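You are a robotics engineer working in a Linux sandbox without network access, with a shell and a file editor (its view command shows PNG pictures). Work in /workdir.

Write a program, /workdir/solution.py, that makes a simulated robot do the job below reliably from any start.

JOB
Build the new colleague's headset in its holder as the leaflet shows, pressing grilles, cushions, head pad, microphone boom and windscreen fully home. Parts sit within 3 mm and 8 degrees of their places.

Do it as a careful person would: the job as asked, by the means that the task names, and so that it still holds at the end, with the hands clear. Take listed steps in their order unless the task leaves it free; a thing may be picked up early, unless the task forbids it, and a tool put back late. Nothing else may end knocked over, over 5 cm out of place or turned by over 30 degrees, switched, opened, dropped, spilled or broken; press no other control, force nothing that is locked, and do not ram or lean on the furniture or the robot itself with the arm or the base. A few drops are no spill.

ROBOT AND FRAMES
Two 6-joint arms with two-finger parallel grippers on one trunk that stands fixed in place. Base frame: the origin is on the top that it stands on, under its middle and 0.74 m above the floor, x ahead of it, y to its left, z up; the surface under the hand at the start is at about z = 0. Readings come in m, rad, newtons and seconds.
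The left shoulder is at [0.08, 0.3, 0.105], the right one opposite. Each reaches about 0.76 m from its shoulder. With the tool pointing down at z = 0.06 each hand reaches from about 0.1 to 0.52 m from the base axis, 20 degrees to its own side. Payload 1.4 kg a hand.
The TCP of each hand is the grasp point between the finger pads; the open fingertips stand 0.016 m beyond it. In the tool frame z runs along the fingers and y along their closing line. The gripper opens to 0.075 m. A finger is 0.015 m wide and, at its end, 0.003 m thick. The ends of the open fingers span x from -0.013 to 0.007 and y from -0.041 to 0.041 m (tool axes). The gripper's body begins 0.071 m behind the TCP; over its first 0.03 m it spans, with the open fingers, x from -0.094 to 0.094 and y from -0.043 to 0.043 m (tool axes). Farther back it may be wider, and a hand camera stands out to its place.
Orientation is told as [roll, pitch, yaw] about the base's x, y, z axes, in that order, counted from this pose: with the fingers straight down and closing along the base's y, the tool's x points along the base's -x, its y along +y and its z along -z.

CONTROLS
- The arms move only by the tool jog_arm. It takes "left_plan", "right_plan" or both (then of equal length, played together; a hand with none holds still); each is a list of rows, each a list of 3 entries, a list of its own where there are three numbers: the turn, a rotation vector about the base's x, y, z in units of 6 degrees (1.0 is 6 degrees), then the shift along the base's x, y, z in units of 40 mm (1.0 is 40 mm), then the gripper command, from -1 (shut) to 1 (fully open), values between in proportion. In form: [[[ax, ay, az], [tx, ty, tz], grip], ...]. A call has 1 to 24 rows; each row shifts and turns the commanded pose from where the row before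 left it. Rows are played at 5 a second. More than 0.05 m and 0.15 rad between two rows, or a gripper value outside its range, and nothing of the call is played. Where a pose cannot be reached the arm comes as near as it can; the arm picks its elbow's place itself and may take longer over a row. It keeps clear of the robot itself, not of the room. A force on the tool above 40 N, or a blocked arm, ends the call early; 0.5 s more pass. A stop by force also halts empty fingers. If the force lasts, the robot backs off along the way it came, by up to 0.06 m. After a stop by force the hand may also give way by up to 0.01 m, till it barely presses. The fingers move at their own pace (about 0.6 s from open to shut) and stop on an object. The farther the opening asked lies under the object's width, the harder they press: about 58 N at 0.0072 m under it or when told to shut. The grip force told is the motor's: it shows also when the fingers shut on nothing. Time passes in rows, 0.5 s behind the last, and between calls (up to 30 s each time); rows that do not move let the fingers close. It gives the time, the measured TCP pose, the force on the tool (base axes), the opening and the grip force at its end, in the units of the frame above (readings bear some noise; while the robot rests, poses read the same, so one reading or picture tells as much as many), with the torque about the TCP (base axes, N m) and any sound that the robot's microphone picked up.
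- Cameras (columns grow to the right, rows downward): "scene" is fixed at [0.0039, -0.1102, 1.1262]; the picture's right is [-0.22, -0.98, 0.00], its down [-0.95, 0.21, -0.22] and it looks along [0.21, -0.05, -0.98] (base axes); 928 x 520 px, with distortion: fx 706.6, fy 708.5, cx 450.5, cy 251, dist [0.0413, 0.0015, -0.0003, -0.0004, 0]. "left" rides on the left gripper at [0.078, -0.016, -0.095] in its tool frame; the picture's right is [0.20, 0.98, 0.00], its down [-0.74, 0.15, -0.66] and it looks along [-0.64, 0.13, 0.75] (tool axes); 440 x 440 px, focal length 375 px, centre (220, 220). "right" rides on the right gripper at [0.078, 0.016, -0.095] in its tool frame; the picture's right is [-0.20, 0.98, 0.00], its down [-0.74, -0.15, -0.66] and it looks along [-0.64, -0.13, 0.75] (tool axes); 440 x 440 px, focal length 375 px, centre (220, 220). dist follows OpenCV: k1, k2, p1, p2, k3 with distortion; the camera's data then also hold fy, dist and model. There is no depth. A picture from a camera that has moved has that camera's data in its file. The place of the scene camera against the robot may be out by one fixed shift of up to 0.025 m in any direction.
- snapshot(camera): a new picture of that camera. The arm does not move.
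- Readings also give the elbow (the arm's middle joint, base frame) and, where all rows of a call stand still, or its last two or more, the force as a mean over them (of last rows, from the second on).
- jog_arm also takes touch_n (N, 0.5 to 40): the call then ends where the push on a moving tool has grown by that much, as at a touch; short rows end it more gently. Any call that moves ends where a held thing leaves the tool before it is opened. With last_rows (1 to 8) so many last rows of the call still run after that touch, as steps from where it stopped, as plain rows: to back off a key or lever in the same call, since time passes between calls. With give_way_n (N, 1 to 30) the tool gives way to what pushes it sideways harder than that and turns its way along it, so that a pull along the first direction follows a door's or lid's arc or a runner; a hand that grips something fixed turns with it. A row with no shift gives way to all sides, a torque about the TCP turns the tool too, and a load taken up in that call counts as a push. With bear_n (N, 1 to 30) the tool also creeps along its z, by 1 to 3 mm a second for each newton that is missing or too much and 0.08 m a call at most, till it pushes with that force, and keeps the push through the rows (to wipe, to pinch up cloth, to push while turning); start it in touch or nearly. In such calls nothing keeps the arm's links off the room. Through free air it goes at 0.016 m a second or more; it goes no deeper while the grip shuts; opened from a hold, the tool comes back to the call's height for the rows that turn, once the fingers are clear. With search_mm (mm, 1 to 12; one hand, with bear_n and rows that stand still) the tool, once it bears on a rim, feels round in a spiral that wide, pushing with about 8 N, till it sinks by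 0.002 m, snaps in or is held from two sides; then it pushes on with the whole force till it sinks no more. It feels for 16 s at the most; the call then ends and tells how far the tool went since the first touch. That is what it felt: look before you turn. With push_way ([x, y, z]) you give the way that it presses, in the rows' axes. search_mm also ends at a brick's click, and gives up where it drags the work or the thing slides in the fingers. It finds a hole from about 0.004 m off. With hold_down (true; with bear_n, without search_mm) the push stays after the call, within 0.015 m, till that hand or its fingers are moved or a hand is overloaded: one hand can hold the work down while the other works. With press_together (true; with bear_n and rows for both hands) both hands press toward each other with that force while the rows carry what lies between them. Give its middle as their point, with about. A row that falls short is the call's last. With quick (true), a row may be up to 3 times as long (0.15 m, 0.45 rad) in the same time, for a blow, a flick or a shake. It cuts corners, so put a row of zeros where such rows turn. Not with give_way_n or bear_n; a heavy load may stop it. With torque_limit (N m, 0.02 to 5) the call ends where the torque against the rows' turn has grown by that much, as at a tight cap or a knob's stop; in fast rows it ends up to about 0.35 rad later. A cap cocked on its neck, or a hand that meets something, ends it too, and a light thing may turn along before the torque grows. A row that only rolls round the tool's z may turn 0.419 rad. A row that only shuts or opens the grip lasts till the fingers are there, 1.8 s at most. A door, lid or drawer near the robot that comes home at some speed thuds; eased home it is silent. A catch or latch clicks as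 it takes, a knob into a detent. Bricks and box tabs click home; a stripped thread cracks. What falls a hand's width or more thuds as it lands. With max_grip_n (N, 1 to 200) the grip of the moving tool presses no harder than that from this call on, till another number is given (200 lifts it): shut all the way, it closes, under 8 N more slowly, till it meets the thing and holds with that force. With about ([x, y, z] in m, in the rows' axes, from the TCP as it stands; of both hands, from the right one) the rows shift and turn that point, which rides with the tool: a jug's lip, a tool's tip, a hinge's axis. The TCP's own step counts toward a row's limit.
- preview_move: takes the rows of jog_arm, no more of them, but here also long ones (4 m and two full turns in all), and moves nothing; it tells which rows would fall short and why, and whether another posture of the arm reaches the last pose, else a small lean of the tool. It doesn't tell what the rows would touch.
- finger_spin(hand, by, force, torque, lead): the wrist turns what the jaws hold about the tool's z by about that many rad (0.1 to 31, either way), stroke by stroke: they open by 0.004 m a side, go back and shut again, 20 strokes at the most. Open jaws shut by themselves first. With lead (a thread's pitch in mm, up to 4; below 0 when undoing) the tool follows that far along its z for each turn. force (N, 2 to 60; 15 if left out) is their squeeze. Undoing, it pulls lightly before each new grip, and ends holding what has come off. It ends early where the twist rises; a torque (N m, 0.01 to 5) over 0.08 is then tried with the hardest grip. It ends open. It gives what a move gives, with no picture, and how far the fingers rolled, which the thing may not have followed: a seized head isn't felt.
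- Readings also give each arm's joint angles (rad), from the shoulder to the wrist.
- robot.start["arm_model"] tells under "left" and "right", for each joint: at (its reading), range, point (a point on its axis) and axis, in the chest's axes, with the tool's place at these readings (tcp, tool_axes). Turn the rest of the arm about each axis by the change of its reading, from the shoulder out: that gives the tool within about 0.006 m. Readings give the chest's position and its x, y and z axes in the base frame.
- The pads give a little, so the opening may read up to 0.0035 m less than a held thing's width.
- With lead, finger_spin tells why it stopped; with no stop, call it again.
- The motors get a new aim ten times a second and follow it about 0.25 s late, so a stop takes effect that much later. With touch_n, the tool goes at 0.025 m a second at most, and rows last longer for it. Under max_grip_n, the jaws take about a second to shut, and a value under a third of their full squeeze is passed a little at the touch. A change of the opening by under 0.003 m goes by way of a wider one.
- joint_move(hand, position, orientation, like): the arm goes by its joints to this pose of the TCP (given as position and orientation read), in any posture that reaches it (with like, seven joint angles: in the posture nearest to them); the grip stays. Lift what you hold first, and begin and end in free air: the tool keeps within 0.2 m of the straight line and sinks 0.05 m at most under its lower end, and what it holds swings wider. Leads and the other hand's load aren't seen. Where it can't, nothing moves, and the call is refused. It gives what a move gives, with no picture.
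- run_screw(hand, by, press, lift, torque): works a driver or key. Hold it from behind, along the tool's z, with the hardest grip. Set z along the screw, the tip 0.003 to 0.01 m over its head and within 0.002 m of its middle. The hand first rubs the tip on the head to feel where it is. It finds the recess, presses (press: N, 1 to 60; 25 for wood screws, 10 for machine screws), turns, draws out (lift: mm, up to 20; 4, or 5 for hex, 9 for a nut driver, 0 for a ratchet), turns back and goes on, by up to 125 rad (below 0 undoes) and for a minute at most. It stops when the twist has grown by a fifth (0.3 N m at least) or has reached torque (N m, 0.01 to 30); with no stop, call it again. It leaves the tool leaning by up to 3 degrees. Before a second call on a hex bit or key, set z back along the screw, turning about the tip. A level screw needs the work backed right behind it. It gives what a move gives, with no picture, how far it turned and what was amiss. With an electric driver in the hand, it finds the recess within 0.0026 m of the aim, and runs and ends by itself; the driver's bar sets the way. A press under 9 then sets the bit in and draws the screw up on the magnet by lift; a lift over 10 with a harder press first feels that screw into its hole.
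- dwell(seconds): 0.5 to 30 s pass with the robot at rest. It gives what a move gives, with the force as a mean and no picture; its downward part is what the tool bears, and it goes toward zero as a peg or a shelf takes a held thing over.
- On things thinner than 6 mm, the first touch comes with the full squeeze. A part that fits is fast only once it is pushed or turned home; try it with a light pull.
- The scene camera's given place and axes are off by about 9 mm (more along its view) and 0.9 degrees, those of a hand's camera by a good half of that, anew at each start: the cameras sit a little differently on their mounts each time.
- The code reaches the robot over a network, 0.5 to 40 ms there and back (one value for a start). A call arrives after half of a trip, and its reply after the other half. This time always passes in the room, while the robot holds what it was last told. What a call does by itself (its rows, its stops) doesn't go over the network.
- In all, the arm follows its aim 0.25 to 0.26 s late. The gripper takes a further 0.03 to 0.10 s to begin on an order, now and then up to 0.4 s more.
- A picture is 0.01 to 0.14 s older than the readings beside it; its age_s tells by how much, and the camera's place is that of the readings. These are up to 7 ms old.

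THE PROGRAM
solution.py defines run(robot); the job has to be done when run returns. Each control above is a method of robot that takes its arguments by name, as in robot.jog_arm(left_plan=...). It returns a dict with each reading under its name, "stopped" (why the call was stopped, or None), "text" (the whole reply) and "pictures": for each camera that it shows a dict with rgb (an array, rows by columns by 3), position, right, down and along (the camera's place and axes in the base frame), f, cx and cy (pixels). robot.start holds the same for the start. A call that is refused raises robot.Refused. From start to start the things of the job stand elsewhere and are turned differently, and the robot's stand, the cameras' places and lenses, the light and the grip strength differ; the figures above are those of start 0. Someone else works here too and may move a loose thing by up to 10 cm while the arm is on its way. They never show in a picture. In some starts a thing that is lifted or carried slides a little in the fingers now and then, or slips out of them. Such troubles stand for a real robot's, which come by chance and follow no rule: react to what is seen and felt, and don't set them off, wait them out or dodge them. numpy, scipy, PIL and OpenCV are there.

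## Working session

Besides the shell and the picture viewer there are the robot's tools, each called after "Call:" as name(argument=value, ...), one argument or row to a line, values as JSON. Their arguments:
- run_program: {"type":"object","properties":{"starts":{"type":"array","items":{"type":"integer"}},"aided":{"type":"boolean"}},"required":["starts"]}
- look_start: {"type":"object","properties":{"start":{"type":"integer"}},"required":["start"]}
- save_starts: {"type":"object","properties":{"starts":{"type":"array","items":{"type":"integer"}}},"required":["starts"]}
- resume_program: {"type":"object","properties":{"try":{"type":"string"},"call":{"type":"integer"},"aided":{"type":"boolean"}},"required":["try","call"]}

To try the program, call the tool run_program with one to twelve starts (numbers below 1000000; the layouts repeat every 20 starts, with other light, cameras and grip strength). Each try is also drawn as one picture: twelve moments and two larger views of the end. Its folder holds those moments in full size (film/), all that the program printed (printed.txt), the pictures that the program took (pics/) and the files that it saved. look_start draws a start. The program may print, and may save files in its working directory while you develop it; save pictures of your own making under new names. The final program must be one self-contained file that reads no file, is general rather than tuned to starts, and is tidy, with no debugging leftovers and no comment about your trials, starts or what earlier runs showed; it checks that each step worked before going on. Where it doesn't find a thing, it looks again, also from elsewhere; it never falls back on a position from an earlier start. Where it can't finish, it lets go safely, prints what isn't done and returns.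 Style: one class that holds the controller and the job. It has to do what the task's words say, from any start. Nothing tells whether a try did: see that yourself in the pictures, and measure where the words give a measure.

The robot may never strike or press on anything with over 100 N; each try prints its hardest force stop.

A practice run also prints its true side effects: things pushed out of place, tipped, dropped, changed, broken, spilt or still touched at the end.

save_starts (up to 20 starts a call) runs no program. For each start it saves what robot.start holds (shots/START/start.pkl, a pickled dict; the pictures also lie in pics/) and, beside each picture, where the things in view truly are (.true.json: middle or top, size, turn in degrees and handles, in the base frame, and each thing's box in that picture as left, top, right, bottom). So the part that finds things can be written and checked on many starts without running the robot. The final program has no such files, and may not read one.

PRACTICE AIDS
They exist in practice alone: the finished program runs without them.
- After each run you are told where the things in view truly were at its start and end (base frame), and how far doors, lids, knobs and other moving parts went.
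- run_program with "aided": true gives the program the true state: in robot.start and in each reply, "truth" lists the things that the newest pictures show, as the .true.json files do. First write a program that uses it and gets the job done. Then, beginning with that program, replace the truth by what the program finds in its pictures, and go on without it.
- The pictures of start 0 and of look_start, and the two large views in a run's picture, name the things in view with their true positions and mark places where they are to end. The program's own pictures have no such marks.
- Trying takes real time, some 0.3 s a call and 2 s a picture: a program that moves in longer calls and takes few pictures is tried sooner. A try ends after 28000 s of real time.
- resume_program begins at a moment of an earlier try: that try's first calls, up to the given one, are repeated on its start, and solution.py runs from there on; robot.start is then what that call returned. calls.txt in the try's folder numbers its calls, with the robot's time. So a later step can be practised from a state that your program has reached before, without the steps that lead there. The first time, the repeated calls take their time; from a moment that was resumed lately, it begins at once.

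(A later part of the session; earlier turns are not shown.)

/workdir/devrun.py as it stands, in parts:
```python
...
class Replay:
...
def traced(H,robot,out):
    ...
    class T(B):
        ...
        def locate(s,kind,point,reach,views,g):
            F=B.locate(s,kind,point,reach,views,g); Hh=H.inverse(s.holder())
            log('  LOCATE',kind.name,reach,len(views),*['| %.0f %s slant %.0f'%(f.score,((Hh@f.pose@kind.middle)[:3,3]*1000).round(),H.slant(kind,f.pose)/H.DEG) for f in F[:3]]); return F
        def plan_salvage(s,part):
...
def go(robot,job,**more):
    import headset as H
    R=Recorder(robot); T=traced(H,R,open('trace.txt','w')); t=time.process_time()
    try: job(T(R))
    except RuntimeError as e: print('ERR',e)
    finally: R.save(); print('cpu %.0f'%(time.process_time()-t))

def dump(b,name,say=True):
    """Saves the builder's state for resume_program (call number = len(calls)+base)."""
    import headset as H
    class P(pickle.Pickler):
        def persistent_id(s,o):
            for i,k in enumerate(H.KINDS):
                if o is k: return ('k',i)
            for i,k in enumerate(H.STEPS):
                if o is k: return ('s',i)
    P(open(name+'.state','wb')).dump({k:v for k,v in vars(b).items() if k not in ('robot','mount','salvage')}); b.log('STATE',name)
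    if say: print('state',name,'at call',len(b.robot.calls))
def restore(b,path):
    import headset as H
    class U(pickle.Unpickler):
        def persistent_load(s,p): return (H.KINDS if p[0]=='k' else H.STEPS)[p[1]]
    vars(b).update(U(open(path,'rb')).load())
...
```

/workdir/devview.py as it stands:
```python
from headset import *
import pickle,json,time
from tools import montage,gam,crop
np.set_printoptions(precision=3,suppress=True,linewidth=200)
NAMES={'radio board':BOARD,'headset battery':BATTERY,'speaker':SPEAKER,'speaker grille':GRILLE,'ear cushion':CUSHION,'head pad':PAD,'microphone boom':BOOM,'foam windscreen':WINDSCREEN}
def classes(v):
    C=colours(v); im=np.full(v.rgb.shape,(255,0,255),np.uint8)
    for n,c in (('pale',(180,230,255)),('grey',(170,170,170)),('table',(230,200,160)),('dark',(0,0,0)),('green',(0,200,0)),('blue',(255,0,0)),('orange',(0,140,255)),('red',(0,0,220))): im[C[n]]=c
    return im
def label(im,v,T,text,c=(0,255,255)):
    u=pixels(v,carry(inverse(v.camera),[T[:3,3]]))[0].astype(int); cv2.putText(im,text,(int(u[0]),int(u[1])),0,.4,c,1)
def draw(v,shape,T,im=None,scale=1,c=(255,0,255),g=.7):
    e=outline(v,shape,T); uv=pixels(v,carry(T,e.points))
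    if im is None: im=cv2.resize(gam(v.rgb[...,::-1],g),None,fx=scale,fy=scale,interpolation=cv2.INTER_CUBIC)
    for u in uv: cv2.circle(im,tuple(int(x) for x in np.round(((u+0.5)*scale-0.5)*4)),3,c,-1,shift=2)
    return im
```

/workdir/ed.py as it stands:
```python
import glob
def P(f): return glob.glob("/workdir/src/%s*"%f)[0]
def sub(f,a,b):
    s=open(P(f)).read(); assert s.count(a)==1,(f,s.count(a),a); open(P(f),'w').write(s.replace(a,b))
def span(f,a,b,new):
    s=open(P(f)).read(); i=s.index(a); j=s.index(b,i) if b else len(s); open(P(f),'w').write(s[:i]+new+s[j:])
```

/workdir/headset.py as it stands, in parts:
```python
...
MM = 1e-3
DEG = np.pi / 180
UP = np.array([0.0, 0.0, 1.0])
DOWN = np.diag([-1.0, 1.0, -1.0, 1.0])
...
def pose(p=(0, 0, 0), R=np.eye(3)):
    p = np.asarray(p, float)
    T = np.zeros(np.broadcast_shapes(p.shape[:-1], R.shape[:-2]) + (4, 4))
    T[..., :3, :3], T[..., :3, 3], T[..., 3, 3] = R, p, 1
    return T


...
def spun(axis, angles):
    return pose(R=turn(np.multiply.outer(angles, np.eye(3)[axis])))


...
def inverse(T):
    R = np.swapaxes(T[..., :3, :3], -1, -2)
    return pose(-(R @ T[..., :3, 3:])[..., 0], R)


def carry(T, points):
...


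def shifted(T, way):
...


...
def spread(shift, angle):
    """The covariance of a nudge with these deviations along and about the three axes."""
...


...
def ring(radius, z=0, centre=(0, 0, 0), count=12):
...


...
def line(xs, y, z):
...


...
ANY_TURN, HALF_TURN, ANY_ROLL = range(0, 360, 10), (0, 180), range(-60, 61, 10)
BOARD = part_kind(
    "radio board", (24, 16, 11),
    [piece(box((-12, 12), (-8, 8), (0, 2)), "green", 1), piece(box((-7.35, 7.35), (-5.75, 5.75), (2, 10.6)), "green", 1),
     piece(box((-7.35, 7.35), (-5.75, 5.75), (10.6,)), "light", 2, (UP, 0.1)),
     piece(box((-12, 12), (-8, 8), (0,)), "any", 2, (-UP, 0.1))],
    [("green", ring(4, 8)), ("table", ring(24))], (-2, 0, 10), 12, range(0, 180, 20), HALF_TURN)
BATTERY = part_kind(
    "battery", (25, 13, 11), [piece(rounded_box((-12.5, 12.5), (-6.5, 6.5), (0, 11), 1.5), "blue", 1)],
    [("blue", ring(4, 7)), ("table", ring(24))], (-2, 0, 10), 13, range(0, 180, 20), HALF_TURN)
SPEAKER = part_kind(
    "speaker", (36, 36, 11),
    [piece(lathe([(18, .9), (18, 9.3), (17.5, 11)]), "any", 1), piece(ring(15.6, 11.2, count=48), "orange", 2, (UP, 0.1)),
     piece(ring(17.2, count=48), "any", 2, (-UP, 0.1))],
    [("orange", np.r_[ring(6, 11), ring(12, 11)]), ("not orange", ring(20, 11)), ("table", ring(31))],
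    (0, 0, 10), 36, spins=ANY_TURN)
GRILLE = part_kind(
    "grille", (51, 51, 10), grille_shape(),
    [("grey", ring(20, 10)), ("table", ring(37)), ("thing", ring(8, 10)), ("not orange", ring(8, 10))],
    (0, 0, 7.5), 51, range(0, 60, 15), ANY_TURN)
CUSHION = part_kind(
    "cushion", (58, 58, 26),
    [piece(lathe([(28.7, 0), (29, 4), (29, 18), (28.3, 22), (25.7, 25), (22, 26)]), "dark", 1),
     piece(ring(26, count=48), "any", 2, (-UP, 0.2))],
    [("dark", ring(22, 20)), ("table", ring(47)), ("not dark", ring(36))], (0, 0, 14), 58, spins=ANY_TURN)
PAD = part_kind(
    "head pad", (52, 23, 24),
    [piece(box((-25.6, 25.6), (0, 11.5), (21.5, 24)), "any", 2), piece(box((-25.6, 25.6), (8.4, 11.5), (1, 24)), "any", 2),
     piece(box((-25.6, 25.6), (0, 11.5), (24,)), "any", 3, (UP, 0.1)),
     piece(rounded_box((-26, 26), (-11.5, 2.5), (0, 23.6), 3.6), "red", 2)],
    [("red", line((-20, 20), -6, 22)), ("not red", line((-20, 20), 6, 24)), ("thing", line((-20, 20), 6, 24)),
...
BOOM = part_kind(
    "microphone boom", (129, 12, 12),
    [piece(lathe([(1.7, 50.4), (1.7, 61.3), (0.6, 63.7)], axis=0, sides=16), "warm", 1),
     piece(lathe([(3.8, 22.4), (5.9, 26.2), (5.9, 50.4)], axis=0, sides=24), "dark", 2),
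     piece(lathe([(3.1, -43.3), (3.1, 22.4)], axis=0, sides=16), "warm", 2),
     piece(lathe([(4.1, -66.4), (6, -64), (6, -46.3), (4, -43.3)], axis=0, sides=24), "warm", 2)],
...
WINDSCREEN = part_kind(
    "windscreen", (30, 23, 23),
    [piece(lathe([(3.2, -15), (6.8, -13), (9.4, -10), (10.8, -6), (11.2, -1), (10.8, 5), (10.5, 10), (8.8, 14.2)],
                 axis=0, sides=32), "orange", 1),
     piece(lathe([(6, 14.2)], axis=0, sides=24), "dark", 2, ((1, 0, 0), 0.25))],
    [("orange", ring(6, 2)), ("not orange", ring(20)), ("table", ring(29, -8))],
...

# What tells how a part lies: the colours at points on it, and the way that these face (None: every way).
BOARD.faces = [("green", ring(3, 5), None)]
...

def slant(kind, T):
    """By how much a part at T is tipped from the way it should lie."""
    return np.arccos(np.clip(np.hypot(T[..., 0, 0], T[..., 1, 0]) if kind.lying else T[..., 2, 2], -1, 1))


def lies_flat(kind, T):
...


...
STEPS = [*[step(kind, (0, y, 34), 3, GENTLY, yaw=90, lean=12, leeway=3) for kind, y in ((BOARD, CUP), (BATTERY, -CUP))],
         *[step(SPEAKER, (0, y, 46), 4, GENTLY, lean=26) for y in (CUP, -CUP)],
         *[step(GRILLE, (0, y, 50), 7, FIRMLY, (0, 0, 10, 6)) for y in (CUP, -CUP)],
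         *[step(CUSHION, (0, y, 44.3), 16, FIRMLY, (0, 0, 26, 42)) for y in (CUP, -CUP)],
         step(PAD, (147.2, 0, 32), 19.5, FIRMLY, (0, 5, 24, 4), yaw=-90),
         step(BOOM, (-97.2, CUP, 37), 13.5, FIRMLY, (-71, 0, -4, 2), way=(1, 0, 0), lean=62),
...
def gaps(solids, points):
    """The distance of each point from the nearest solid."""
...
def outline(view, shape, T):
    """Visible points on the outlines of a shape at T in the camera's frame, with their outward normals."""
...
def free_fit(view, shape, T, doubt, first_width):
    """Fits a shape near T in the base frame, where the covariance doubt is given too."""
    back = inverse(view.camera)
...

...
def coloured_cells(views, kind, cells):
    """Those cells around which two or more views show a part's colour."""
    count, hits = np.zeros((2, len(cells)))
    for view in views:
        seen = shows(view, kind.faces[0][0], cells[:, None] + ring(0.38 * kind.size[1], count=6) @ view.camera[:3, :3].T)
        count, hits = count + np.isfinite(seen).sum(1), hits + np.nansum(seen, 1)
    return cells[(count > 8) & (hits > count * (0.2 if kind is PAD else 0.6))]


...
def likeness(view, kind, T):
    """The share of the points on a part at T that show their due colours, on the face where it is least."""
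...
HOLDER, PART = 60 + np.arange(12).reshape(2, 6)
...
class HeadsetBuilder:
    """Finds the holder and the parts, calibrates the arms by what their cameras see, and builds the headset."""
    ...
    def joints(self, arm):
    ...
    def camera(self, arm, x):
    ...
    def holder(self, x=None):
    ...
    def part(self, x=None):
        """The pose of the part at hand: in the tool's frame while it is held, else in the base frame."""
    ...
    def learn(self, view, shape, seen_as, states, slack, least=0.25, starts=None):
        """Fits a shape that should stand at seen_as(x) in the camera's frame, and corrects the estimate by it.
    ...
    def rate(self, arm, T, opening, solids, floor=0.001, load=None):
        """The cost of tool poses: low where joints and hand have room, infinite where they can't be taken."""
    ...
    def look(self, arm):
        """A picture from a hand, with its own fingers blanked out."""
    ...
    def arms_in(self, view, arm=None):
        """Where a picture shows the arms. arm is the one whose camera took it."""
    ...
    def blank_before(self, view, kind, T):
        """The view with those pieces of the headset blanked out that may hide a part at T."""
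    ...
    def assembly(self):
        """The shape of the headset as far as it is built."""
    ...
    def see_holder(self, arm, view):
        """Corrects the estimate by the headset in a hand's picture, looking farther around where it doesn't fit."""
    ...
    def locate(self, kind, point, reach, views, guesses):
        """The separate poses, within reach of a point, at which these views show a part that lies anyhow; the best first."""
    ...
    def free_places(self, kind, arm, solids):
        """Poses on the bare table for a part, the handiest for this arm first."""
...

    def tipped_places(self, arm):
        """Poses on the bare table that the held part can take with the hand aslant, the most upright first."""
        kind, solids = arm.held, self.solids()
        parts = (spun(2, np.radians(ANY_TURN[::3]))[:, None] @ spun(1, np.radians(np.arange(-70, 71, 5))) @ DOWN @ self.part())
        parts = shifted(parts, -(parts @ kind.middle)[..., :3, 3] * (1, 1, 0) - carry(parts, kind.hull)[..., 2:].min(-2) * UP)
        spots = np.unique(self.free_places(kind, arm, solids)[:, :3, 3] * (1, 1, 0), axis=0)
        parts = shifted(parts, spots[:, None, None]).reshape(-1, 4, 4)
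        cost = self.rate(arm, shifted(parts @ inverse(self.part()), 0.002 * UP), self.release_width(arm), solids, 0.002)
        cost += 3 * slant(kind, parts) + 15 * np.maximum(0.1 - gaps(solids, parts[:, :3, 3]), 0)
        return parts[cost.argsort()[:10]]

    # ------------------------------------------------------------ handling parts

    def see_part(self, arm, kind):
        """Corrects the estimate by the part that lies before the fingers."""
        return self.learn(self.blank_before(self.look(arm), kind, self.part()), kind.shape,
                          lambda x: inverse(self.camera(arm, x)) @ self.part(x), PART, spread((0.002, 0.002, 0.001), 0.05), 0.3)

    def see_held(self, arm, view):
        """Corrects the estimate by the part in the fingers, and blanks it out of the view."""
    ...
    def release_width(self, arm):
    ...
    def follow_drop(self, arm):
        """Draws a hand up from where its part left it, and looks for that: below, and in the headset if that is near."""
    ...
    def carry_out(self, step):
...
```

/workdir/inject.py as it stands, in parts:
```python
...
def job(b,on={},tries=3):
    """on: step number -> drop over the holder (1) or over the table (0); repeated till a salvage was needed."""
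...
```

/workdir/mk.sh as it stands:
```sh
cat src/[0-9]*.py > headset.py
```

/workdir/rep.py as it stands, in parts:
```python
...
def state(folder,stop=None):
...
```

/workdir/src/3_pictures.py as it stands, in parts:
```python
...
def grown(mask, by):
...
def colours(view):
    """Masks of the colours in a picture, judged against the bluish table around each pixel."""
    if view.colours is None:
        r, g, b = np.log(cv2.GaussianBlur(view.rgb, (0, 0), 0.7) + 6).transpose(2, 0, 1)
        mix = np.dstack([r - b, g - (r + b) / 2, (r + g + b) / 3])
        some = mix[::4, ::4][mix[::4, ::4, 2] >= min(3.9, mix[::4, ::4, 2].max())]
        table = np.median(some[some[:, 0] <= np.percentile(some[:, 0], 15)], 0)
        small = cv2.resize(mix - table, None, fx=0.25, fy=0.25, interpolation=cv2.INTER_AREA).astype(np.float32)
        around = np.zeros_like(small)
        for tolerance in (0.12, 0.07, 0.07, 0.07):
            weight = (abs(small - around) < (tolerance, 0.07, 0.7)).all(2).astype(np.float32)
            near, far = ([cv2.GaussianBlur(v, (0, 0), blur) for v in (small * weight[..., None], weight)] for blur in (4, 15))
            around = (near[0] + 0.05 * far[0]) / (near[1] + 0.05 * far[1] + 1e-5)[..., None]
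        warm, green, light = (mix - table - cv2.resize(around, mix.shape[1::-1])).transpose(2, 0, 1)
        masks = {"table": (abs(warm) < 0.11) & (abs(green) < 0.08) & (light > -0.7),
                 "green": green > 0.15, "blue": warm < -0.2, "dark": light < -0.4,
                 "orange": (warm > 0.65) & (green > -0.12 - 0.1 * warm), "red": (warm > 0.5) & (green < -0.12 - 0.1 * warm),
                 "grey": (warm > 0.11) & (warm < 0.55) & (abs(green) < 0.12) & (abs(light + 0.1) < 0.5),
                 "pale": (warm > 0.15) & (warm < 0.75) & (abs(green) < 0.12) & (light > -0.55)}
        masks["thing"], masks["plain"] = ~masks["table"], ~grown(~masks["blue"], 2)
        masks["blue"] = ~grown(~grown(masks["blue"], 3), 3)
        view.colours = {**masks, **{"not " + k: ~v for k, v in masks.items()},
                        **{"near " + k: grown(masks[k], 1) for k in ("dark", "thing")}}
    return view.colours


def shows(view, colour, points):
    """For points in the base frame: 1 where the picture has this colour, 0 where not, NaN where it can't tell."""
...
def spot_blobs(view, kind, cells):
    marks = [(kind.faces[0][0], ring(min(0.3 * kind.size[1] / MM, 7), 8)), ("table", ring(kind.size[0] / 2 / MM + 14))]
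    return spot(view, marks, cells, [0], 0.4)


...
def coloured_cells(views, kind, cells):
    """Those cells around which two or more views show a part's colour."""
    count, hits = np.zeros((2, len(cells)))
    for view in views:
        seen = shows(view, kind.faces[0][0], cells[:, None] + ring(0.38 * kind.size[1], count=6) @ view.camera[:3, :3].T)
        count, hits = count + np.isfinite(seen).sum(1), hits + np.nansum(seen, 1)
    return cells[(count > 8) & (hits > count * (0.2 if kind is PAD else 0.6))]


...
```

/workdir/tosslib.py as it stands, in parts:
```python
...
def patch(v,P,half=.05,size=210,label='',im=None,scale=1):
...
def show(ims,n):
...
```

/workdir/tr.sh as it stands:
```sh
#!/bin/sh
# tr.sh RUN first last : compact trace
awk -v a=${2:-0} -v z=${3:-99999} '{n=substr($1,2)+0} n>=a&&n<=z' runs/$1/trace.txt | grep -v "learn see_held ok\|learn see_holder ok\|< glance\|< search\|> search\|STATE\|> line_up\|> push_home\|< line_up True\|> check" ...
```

```bash
cd /workdir; cat pics.py; rm -f v/a.png; grep -n snapshot runs/041_start18/calls.txt | awk '{print $1,$2,$3,$4,$5}' | awk -F: '$1>980 && $1<1025'
```

```text
"""python3 pics.py RUN half call call...: the hand pictures at or after these calls, turned upright, cropped round the fingertips."""
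import pickle,sys,os
from devrun import piclist
from tools import *
f=sys.argv[1]; h=int(sys.argv[2]); st,c=pickle.load(open(f+'/calls.pkl','rb')); P=piclist(f,c); ks=sorted(P); ims=[]
for k in sys.argv[3:]:
    k=min([j for j in ks if j>=int(k)] or [ks[-1]]); im=gam(cv2.imread(P[k]))
    if 'scene' not in P[k]: im=im[::-1,::-1]; y=min(245,440-h); im=im[y-h:y+h,220-h:220+h]
    im=cv2.resize(im,(330,330),interpolation=cv2.INTER_CUBIC); cv2.putText(im,str(k),(3,14),0,.5,(0,255,0),1); ims.append(im)
if os.path.exists('v/a.png'): os.remove('v/a.png')
montage(ims,min(4,len(ims)),'v/a.png')
981:981 1509.0 s snapshot 
989:989 1522.3 s snapshot 
992:992 1526.7 s snapshot 
996:996 1536.3 s snapshot 
999:999 1542.4 s snapshot 
1002:1002 1546.5 s snapshot 
1006:1006 1556.2 s snapshot 
1009:1009 1560.9 s snapshot 
1013:1013 1567.5 s snapshot 
1016:1016 1571.8 s snapshot 
1020:1020 1579.9 s snapshot 
1023:1023 1584.8 s snapshot 
1024:1024 1585.3 s snapshot 
```

```bash
cd /workdir; python3 pics.py runs/041_start18 220 989 992 996 999 1002 1006 1013 1016; cp v/a.png v/b.png; ./tr.sh 041_start1 1775 1900 | grep -v learn | head -60
```

```text
[1777] press 2 F [ 3.5 -2.8 14.4]
[1778] PLAY CUT None [('left ', 'row 2 (row 2: joint 4 at its end (1 is at the shoulder); short by 0.006 m and 0.0 rad)')]
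[1778] LETGO slant 12 w 51.4
[1780] PLAY CUT None [('left ', 'row 1 (row 1: joint 4 at its end (1 is at the shoulder); short by 0.009 m and 0.017 rad)')]
[1781] PLAY CUT None [('left ', 'row 1 (row 1: joint 4 at its end (1 is at the shoulder); short by 0.009 m and 0.0 rad)')]
[1782] PLAY CUT None [('left ', 'row 1 (row 1: joint 4 at its end (1 is at the shoulder); short by 0.012 m and 0.017 rad)')]
[1782] < put_down None
[1782] < salvage None
[1782] > rummage head pad 
[1792] LOCATE head pad 0.035 3 | -11 [-99. 190. 11.] slant 98
glance [1792]
[1796] > rummage head pad 
[1796] LOCATE head pad 0.1 0 | 0 [-209. -159. 12.] slant 0
glance [1796] [1802] [1809] [1815] [1821] [1826] [1830] [1836] [1842] [1846] [1853] [1860] [1864] [1868] [1872] [1879] [1883] [1887] [1891] [1895] [1899]
```

View /workdir/v/b.png

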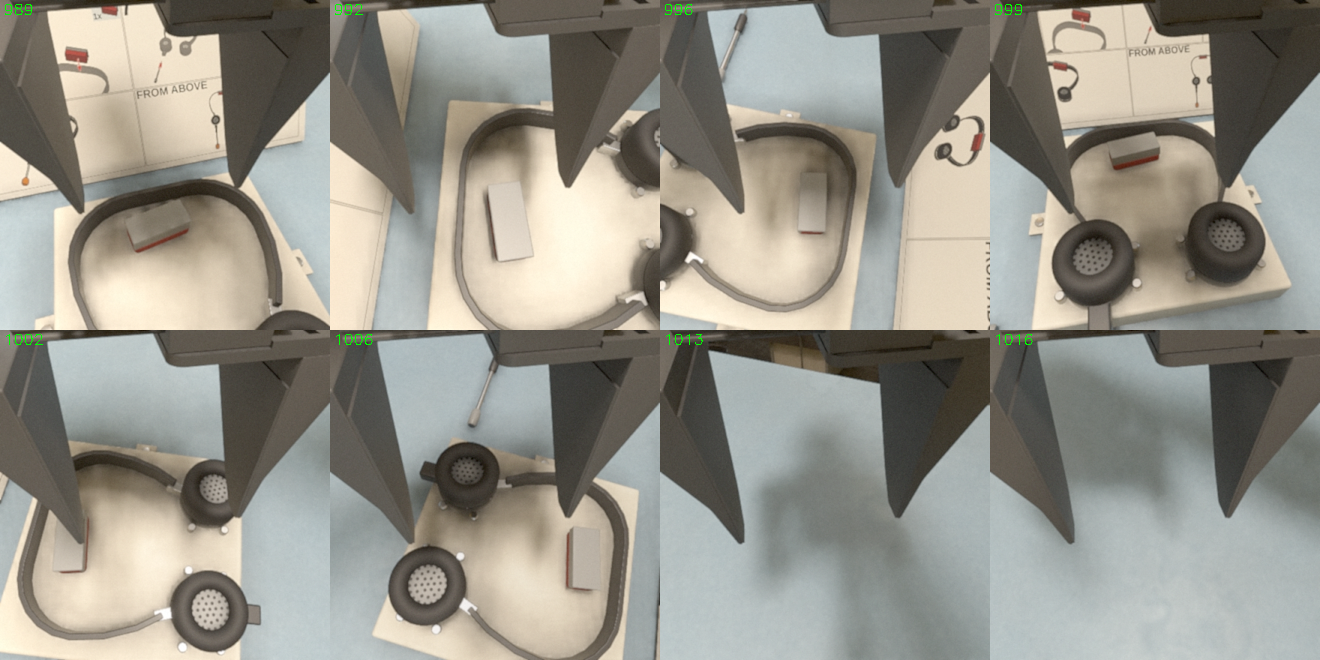

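```bash
cd /workdir; python3 pics.py runs/041_start1 150 1560 1590 1610 1640 1660 1745 1770 1776 1785 1788 1792 1800; cp v/a.png v/b.png
```

```text
(no output)
```

View /workdir/v/b.png

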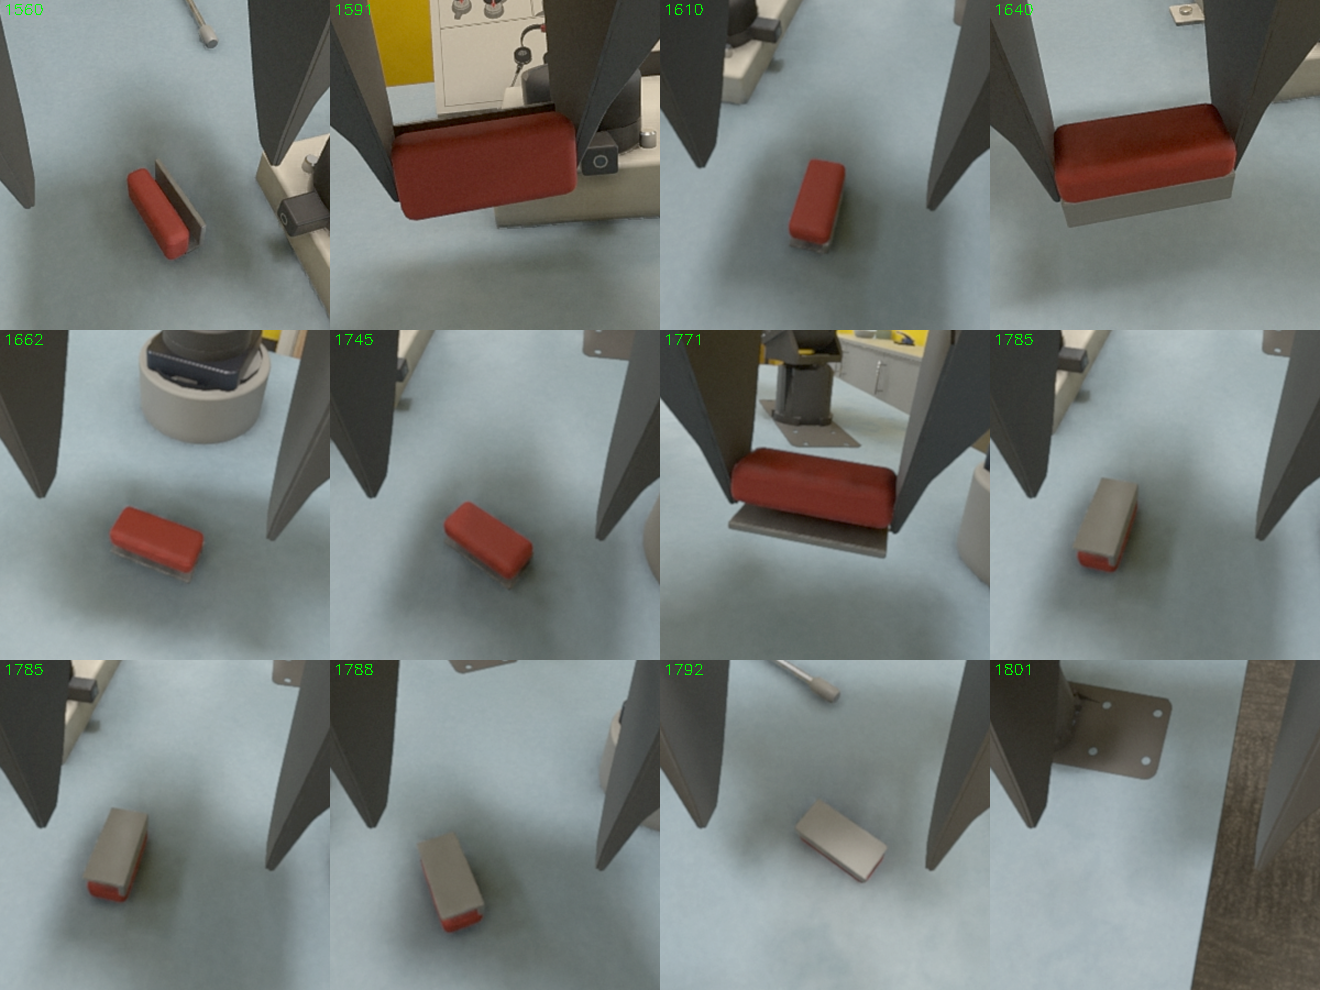

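```bash
cd /workdir; cat tr.sh; awk '{n=substr($1,2)+0} n>=492&&n<=506 || n>=543&&n<=556|| n>=867&&n<=900' runs/041_start1/trace.txt | cut -c1-160; python3 pics.py runs/041_start1 150 495 498 500 502 546 549 551 553; cp v/a.png v/b.png
```

```text
#!/bin/sh
# tr.sh RUN first last : compact trace
awk -v a=${2:-0} -v z=${3:-99999} '{n=substr($1,2)+0} n>=a&&n<=z' runs/$1/trace.txt | grep -v "learn see_held ok\|learn see_holder ok\|< glance\|< search\|> search\|STATE\|> line_up\|> push_home\|< line_up True\|> check" | sed 's/  */ /g; s/hand out of reach, approached as far as the arm can//' | cut -c1-150 | awk '/> glance/{g=g" "$1; next} {if(g!=""){print "glance" g; g=""} print} END{if(g!="")print "glance" g}'
[492]   LOCATE speaker 0.035 3 | 15 [-94. 205.   6.] slant 176
[492] > salvage speaker
[492] STATE v2_492
[492]   SALVAGE cost 2.87 right w 36 open 50 tilt 36
[498]   learn see_part NO sup 0.34 n 134 surp 3 [  4.5   1.7   0.5 -54.   19.7  55.6]
[498] < salvage None
[498] > glance 
[502] < glance None
[502] > rummage speaker 
[543]   LOCATE speaker 0.035 3 | 16 [-93. 205.   6.] slant 175
[543] > salvage speaker
[543] STATE v2_543
[543]   SALVAGE cost 2.78 right w 36 open 50 tilt 36
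[549]   learn see_part NO sup 0.35 n 138 surp 4 [   1.7    2.9    0.6 -116.1   16.6   12. ]
[549] < salvage None
[549] > glance 
[553] < glance None
[553] > rummage speaker 
[867]   LOCATE speaker 0.035 3 | 18 [-95. 206.   6.] slant 176
[867] > salvage speaker
[867] STATE v2_867
[867]   SALVAGE cost 2.98 right w 36 open 50 tilt 36
[873]   learn see_part WIDE 0.17 sup 0.37 n 134 surp 2 [  3.8   0.8  -0.6 -26.   19.2  74.2]
[875]   learn see_part ok sup 0.40 n 130 surp 1 [-1.3  0.5 -0.4  1.1 -1.9  5.9]
[877]   learn see_part ok sup 0.41 n 129 surp 1 [-0.6  0.4 -0.3 -4.6  1.1  1.8]
[879]   learn see_part ok sup 0.40 n 127 surp 0 [-0.4  0.1 -0.2 -1.4  0.9  1.8]
[881]   learn see_part ok sup 0.44 n 130 surp 0 [-0.3 -0.1 -0.4  0.2  1.1  1.5]
[884]   learn see_held ok sup 0.49 n 96 surp 1 [ 0.2  1.   0.3 -9.1  2.5 -1.2]
[884]   BACK True stayed 0.00 came 0.00 moved 7.4 w 34.6
[886]   learn see_held ok sup 0.58 n 95 surp 0 [ 0.1  0.   0.1 -0.3 -0.5  1.8]
[886] > put_down right
[890]   learn see_held ok sup 0.56 n 96 surp 0 [-0.  -0.1  0.2  5.7 -0.8 -1.1]
[892]   press 2 F [1.6 0.7 3.4]
[893]   LETGO slant 102 w 34.6
[895] < put_down None
[895] < salvage None
[895] > glance 
[898] < glance None
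[898] > rummage speaker 
```

View /workdir/v/b.png

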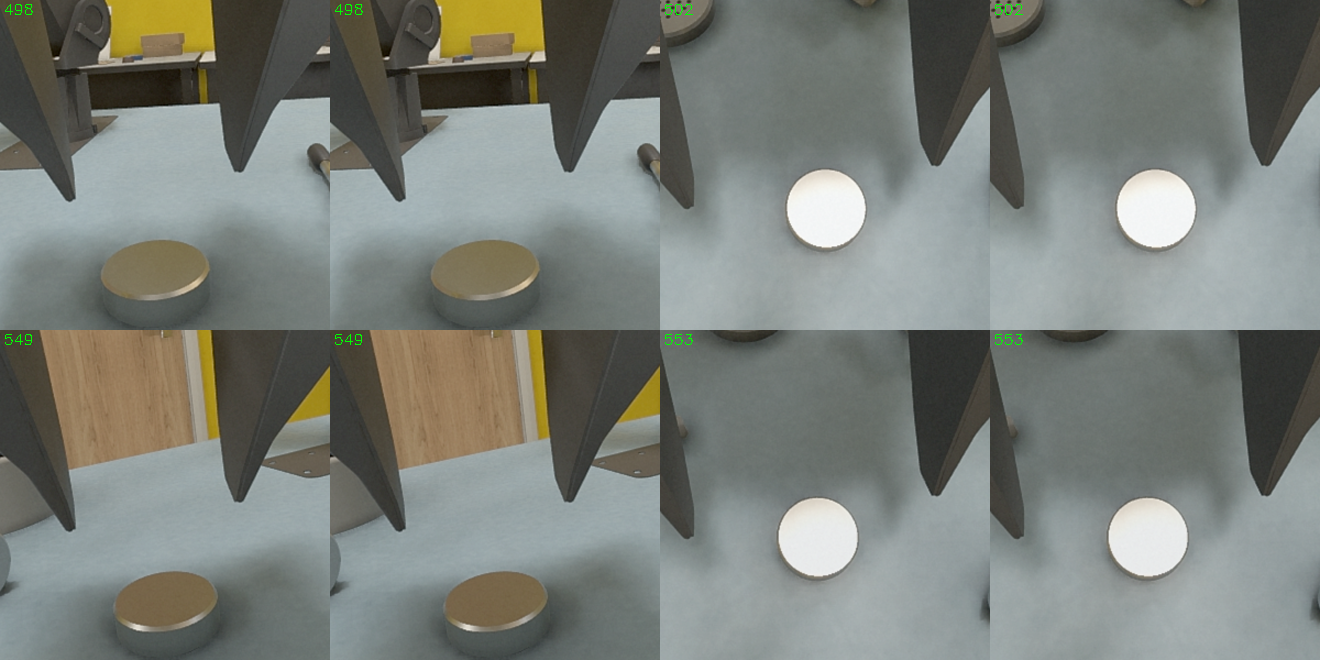

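```bash
cd /workdir; cat atlib.py; cat loc.py; cat locshow.py; cat tosslib.py; ls runs/041_start1/*.state runs/041_start18/*.state | xargs -n1 basename | tr '\n' ' '
```

```text
from devrun import *
from devview import *
import headset as H, io, os
def at(run,call):
    R=Replay('runs/'+run); b=traced(H,R,io.StringIO())(R); restore(b,f'runs/{run}/at{call}.state'); R.calls=R.all[:call]; return b
if __name__=='__main__':
    b=at('033_start29',68); arm=b.arms[0]
    v=b.look(arm); v=b.blank_known(v,arm)
    table = shows(v, "table", TABLE); seen=~np.isnan(table)
    sp=spot_parts(v,BATTERY,TABLE[seen],0.01); print([(T[:3,3],s) for T,s in sp])
    for T,s in sp[:2]:
        f=fit_part(v,BATTERY,T); print(f.support,f.score,f.shown,f.count)
    im=classes(v); im[v.hidden]//=2
    if os.path.exists('v/a.png'): os.remove('v/a.png')
    cv2.imwrite('v/a.png',np.hstack([gam(v.rgb.astype(np.uint8)[...,::-1].copy()),im]))
from tosslib import *
import sys
st=pickle.load(open('shots/0/start.pkl','rb'))
def builder(c):
    b=HeadsetBuilder(Record(start=st)); b.holder_anchor=c.views[-1].holder; b.leaflet=c.leaflet; b.info=''
    for v in c.views: v.camera=b.holder_anchor@inverse(v.holder)@v.camera
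    return b
if __name__=='__main__':
    C=cases(); k=int(sys.argv[1]); res={}
    for c in C[k::2]:
        if len(sys.argv)>2 and not any(a in c.kind.name or a==c.id[4:] for a in sys.argv[2:]): continue
        b=builder(c); t=time.process_time(); F=b.locate(c.kind,c.point,.13,c.views,[]); res[c.id]=[{**vars(f),'kind':0} for f in F]
        mid=lambda f:(f.pose@c.kind.middle)[:3,3]
        print(c.id[4:],c.kind.name[:7],'ON' if c.on else '','t%.0f'%(time.process_time()-t),*['| %.0f err %.0f up %.2f'%(f.score,np.linalg.norm(mid(f)-c.true)*1000,f.pose[2,2]) for f in F[:3]],flush=True)
    pickle.dump(res,open('/tmp/loc%d.pkl'%k,'wb'))
from loc import *
res={**pickle.load(open('/tmp/loc0.pkl','rb')),**pickle.load(open('/tmp/loc1.pkl','rb'))}
ims=[]
for c in cases():
    if not any(a in c.kind.name or a==c.id[4:].replace('/','') or a==c.id.split('/')[1] for a in sys.argv[1:]): continue
    b=builder(c); F=res.get(c.id,[])
    for v in c.views[:3]:
        im=draw(v,c.kind.shape,inverse(v.camera)@F[0]['pose'],scale=2) if F else None
        ims.append(patch(v,c.true,half=max(.035,c.kind.size[0]*.75),label=c.id.split('/')[1]+(' %.2f up %.1f'%(F[0]['score'],F[0]['pose'][2,2]) if F else ''),im=im,scale=2 if F else 1))
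    ims+=[ims[-1]*0]*(3-len(c.views))
show(ims,6)
from devview import *
import glob,os
K={k.name:k for k in KINDS}
def cases(pattern='runs/*/toss.pkl'):
    out=[]
    for f in sorted(glob.glob(pattern)):
        for i,d in enumerate(pickle.load(open(f,'rb'))):
            d['id']='%s.%d'%(f.split('/')[1].replace('_start','/'),i); d['kind']=K[d['kind']]
            d['views']=[Record(**{**v,'rgb':v['rgb'].astype(np.float32),'colours':None}) for v in d['views']]
            T=[np.array(t['centre']) for v in d['views'] for t in (v.truth or []) if NAMES.get(t['name']) is d['kind']]
            d['true']=min(T,key=lambda c:np.linalg.norm(c-d['point'])) if T else None
            out.append(Record(**d))
    return out
def patch(v,P,half=.05,size=210,label='',im=None,scale=1):
    s=carry(inverse(v.camera),[P])[0]; c=pixels(v,s); k=size/(2*half*v.f[0]/s[2])
    if im is None: im=gam(v.rgb.astype(np.uint8)[...,::-1].copy())
    c=(c+.5)*scale-.5; k/=scale
    im=cv2.warpAffine(im,np.array([[k,0,size/2-k*c[0]],[0,k,size/2-k*c[1]]]),(size,size),flags=cv2.INTER_CUBIC)[::-1,::-1].copy()
    cv2.putText(im,label,(2,12),0,.42,(0,255,255),1); return im
def show(ims,n):
    if os.path.exists('v/a.png'): os.remove('v/a.png')
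    montage(ims,n,'v/a.png')
s0_142.state s1_295.state s2_1160.state s3_1211.state s4_1301.state s5_1358.state s6_1395.state s7_1473.state t0_59.state t1_208.state t2_326.state t2_431.state t4_1254.state t8_1545.state v1_230.state v2_1092.state v2_449.state v2_492.state v2_543.state v2_633.state v2_688.state v2_744.state v2_800.state v2_833.state v2_867.state v8_1568.state v8_1617.state v8_1666.state v8_1710.state v8_1752.state s0_151.state s1_472.state s2_517.state s3_648.state s4_684.state s5_818.state s6_864.state s7_944.state t0_43.state t1_206.state t1_253.state t1_300.state t3_558.state t5_726.state t5_774.state t8_985.state v0_66.state v1_326.state v1_367.state v1_412.state v3_590.state 
```

```bash
cd /workdir; cat > reloc.py <<'E'
"""Offline: locate a part in recorded pictures, with the estimate of a saved state."""
from devrun import *
from devview import *
import headset as H, io, glob
def views_at(run,state,calls):
    R=Replay('runs/'+run); b=HeadsetBuilder(R); restore(b,f'runs/{run}/{state}.state'); V=[]
    for k in calls:
        k=min(j for j in R.pics if j>=k); name=R.all[k-1][1]['camera']; arm=b.arms[name=='right']
        b.reading=next(r for n,_,r in R.all[k-1::-1] if n=='jog_arm'); R.calls=R.all[:k-1]; arm.held=None
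        v=b.look(arm)
        if len(outline(v,b.assembly(),inverse(v.camera)@b.holder()).points)>250: b.see_holder(arm,v)
        v.hidden|=b.arms_in(v,arm); V.append(v)
    return b,V
def report(b,V,kind,p,reach=.05):
    t=time.process_time(); F=b.locate(kind,carry(b.holder(),[np.array(p)*MM])[0],reach,V,[]); Hh=inverse(b.holder())
    print(kind.name,'t%.0f'%(time.process_time()-t),*['| %.0f %s slant %.0f'%(f.score,((Hh@f.pose@kind.middle)[:3,3]*1000).round(),slant(kind,f.pose)/DEG) for f in F[:3]])
    return F
if __name__=='__main__':
    from tosslib import patch,show
    ims=[]
    for run,st,calls,p in (('041_start18','t8_985',(989,992,996),(130,0,40)),('041_start18','t8_985',(999,1002,1006),(130,0,40)),('041_start1','v8_1752',(1785,1788,1792),(-99,190,11))):
        b,V=views_at(run,st,calls); F=report(b,V,PAD,p,.1)
        for v in V:
            P=carry(b.holder(),[np.array(p)*MM])[0]
            if F:
                ims.append(patch(v,P,im=draw(v,PAD.shape,inverse(v.camera)@F[0].pose,scale=2),scale=2,label='%.2f'%likeness(v,PAD,F[0].pose)))
                f=free_fit(v,PAD.shape,F[0].pose,spread(.002,.1),3); print('  ',f.count,round(f.support,2),likeness(v,PAD,v.camera@f.pose))
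            else: ims.append(patch(v,P))
            ims.append(patch(v,P,im=classes(v)))
    show(ims,6)
E
python3 - <<'E'
from ed import *
sub('3','(0.2 if kind is PAD else 0.6)','(0.05 if kind is PAD else 0.6)')
E
sh mk.sh; python3 reloc.py
```

```text
head pad t4 | 10 [120.   7.  40.] slant 89
   111 0.42 1.0
   139 0.16 1.0
   152 0.32 1.0
head pad t5 | 45 [119.   7.  43.] slant 89 | -52 [85.  5. 77.] slant 146
   96 0.54 1.0
   82 0.4 0.9
   116 0.3 1.0
head pad t4 | -3 [-97. 185.   4.] slant 99
   71 0.25 1.0
   67 0.16 1.0
   84 0.25 1.0
```

View /workdir/v/a.png

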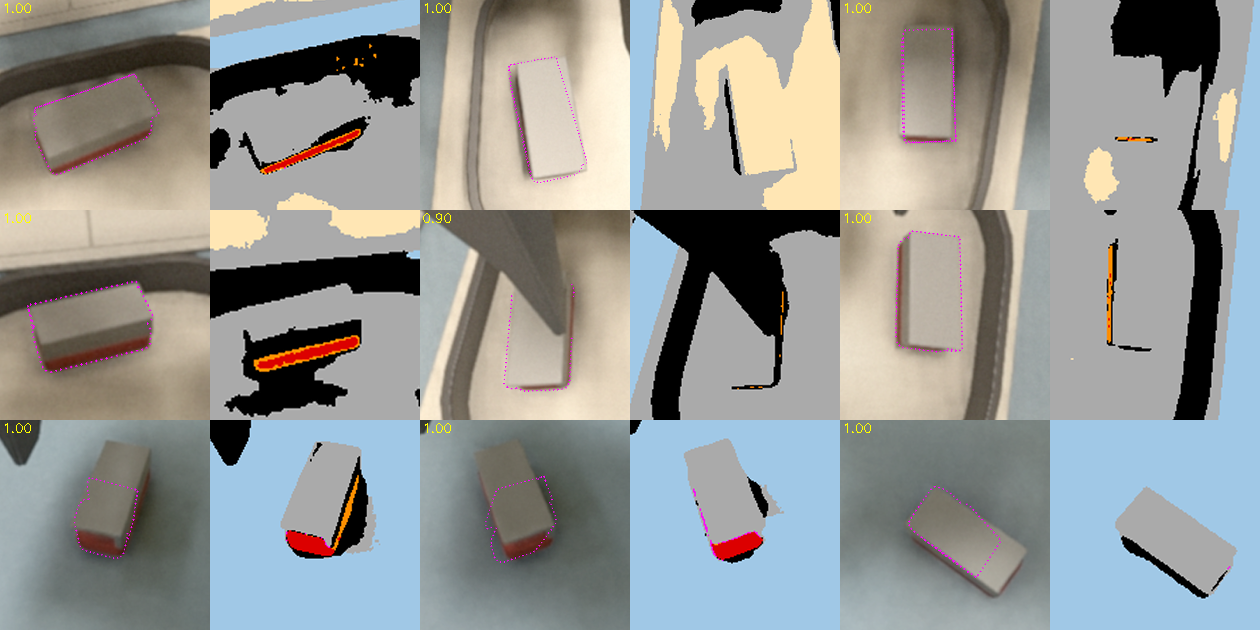

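```bash
cd /workdir; python3 - <<'E'
from ed import *
sub('3','''count * (0.05 if kind is PAD else 0.6))]''','''0.55 * count)]''')
sub('3','''shows(view, kind.faces[0][0], cells[:, None]''','''shows(view, kind.tint, cells[:, None]''')
sub('3','''marks = [(kind.faces[0][0], ring(''','''marks = [(kind.tint, ring(''')
sub('3','''        masks["blue"] = ~grown(~grown(masks["blue"], 3), 3)
''','''        masks["blue"], masks["by red"] = ~grown(~grown(masks["blue"], 3), 3), masks["thing"] & grown(masks["red"], 60)
''')
span('2','# What tells how a part lies','def slant','''# What tells a part however it lies: its tint, and the colours at points on it with the way that these face (None: every way).
BOARD.tint, BOARD.faces = "green", [("green", ring(3, 5), None)]
BATTERY.tint, BATTERY.faces = "blue", [
    ("blue", line((-8, 8), 0, 5.5), None), ("not plain", line((-8, 8), 0, 11), UP), ("plain", line((-8, 8), 0, 0), -UP),
    *[("plain", line((-8, 8), 6.5 * k, 5.5), (0, k, 0)) for k in (-1, 1)]]
SPEAKER.tint, SPEAKER.faces = "thing", [("thing", ring(12, 5), None), ("orange", ring(10, 11), UP), ("not orange", ring(10), -UP)]
GRILLE.tint, GRILLE.faces = "thing", [
    ("thing", ring(18, 5), None), ("not orange", ring(8, 5), None), ("not dark", ring(21, 10), UP), ("not dark", ring(22), -UP)]
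CUSHION.tint, CUSHION.faces = "dark", [("dark", ring(20, 18), None)]
PAD.tint, PAD.faces = "by red", [
    ("red", line((-20, 20), -11.5, 12), (0, -1, 0)), ("not red", line((-20, 20), 11.5, 12), (0, 1, 0)),
    ("red", line((-20, 20), -5, 24), UP), ("not red", line((-20, 20), 6, 24), UP), ("red", line((-20, 20), -5, 0), -UP)]
BOOM.tint, BOOM.faces = "dark", [("dark", line((29, 47), 0, 0), None), ("not dark", line((-60, -48), 0, 0), None)]
WINDSCREEN.tint, WINDSCREEN.faces = "orange", [("orange", line((-8, 8), 0, 0), None)]


''')
sub('6','''        return self.learn(self.blank_before(self.look(arm), kind, self.part()), kind.shape,
                          lambda x: inverse(self.camera(arm, x)) @ self.part(x), PART, spread((0.002, 0.002, 0.001), 0.05), 0.3)''',
'''        view, least = self.blank_before(self.look(arm), kind, self.part()), 0.3 if lies_flat(kind, self.part()) else 0.22
        return self.learn(view, kind.shape, lambda x: inverse(self.camera(arm, x)) @ self.part(x), PART,
                          spread((0.002, 0.002, 0.001), 0.05), least)''')
span('6','    def tipped_places','    # ------------------------------------------------------------ handling parts','''    def tipped_places(self, arm):
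        """Poses on the bare table that the held part can take with the hand aslant, the most upright first.
        Where it stays tipped, a hand should be able to take it again aslant the other way."""
        kind, solids, opening = arm.held, self.solids(), self.release_width(arm)
        yaws, tilts = spun(2, np.radians(ANY_TURN[::3]))[:, None], np.radians(np.arange(-70, 71, 5))
        parts = yaws @ spun(1, tilts) @ DOWN @ self.part()
        parts = shifted(parts, -(parts @ kind.middle)[..., :3, 3] * (1, 1, 0) - carry(parts, kind.hull)[..., 2:].min(-2) * UP)
        spots = np.unique(self.free_places(kind, arm, solids)[:, :3, 3] * (1, 1, 0), axis=0)
        parts = shifted(parts, spots[:, None, None])
        regrips = shifted(yaws @ spun(1, np.radians([40, -40])) @ DOWN, spots[:, None, None] + 0.03 * UP)
        onward = np.minimum(*[np.minimum(self.rate(hand, regrips, opening, solids), 3) for hand in self.arms])
        cost = (self.rate(arm, shifted(parts @ inverse(self.part()), 0.002 * UP), opening, solids, 0.002) + 3 * slant(kind, parts)
                + 15 * np.maximum(0.1 - gaps(solids, parts[..., :3, 3]), 0) + (slant(kind, parts) > 0.4) * onward[..., 1 * (tilts > 0)])
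        return parts.reshape(-1, 4, 4)[cost.argsort(None)[:10]]

''')
E
cat ed.py; sh mk.sh; python3 reloc.py
```

```text
import glob
def P(f): return glob.glob("/workdir/src/%s*"%f)[0]
def sub(f,a,b):
    s=open(P(f)).read(); assert s.count(a)==1,(f,s.count(a),a); open(P(f),'w').write(s.replace(a,b))
def span(f,a,b,new):
    s=open(P(f)).read(); i=s.index(a); j=s.index(b,i) if b else len(s); open(P(f),'w').write(s[:i]+new+s[j:])
head pad t7 | 43 [119.   8.  42.] slant 90
   117 0.45 1.0
   185 0.29 1.0
   137 0.33 1.0
head pad t10 | 53 [119.   8.  43.] slant 90
   119 0.52 0.8333333333333334
   92 0.43 0.8999999999999999
   135 0.41 1.0
head pad t5 | 58 [-101.  176.   11.] slant 88
   127 0.41 1.0
   108 0.34 1.0
   123 0.4 1.0
```

View /workdir/v/a.png

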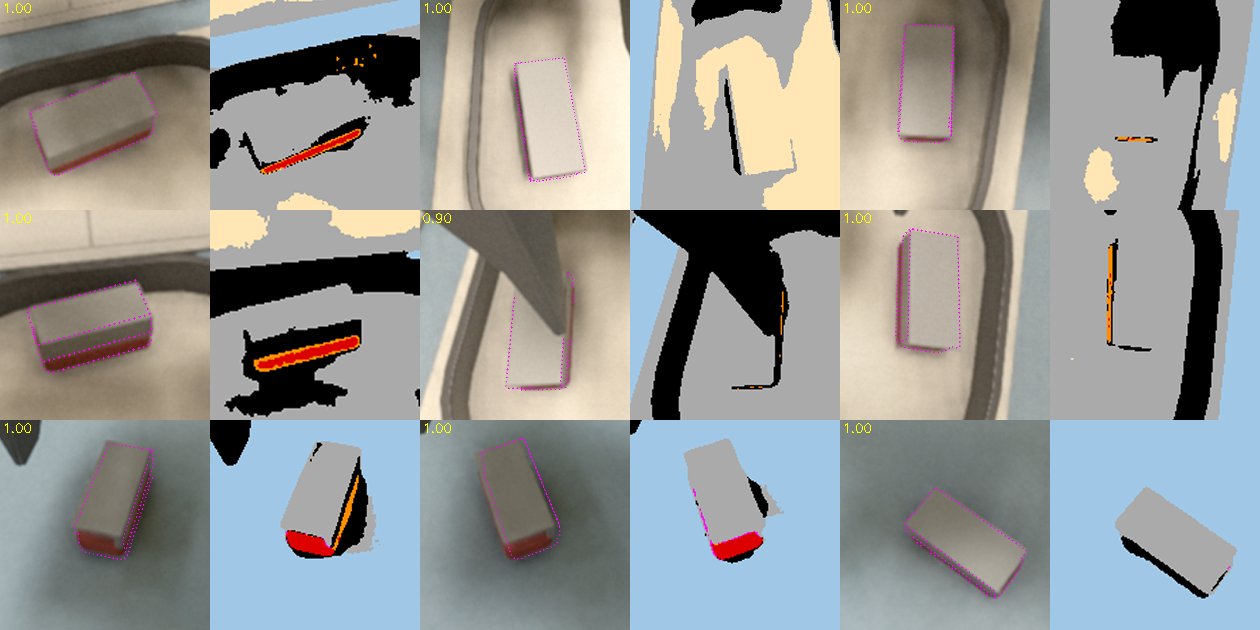

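```bash
cd /workdir; cat >> inject.py <<'E'
def resumed(b,path,on={},tries=3,dropped=True):
    """Goes on from a saved state (at a toss if dropped)."""
    restore(b,path); b.reading=b.robot.start; done=len(b.mounted); carry_out=b.carry_out
    for arm in b.arms: arm.aim=b.joints(arm)
    def start():
        for arm in b.arms:
            if dropped and arm.held is not None: b.follow_drop(arm)
    b.get_bearings=start; b.carry_out=lambda step: None if any(step is s for s in STEPS[:done]) else carry_out(step)
    job(b,on,tries)
E
sed -i "s/not in ('robot','mount','salvage')/not in ('robot','mount','salvage','get_bearings','carry_out')/" devrun.py
cat > solution.py <<'E'
import sys,os; sys.path.insert(0,'/workdir')
from inject import *
def run(robot): go(robot,lambda b: resumed(b,'/workdir/runs/041_start18/t8_985.state',{9:1,10:0},2))
E
```

```text
(no output)
```

Call:
resume_program(
  try="041_start18",
  call=985,
)

```text
start 18: the program ran to its end; ended at 2420 s after 573 calls; force stops 0; side effects: none; picture: runs/042_start18/film.png
truly, at the start (base frame, m): radio board middle [0.353, 0.016, 0.006], turned 128.0 degrees; headset battery middle [0.255, -0.457, 0.006], turned -43.0 degrees; speaker middle [0.42, 0.016, 0.006], turned 30.0 degrees; speaker middle [0.183, -0.363, 0.006], turned -168.0 degrees; speaker grille middle [0.133, 0.118, 0.005], turned -68.0 degrees; ear cushion middle [0.329, 0.268, 0.013], turned 176.0 degrees; speaker grille middle [0.074, -0.479, 0.005], turned 174.0 degrees; ear cushion middle [0.288, -0.648, 0.013], turned 18.0 degrees; head pad middle [0.209, -0.533, 0.012], turned -113.0 degrees; microphone boom middle [0.255, -0.001, 0.006], turned 0.0 degrees; foam windscreen middle [0.424,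 -0.605, 0.011], turned 10.0 degrees; headset frame middle [0.334, -0.2, 0.041], turned -90.0 degrees
truly, at the end (base frame, m): speaker grille middle [0.281, -0.15, 0.055], turned -50.0 degrees; ear cushion middle [0.281, -0.25, 0.057], turned 154.0 degrees; speaker grille middle [0.281, -0.25, 0.055], turned 80.0 degrees; ear cushion middle [0.281, -0.15, 0.057], turned 16.0 degrees; head pad middle [0.429, -0.201, 0.044], turned -90.0 degrees; microphone boom middle [0.184, -0.149, 0.036], turned -91.0 degrees; foam windscreen middle [0.123, -0.149, 0.035], turned -87.0 degrees; headset frame middle [0.335, -0.2, 0.041], turned -90.0 degrees
cpu 121
```

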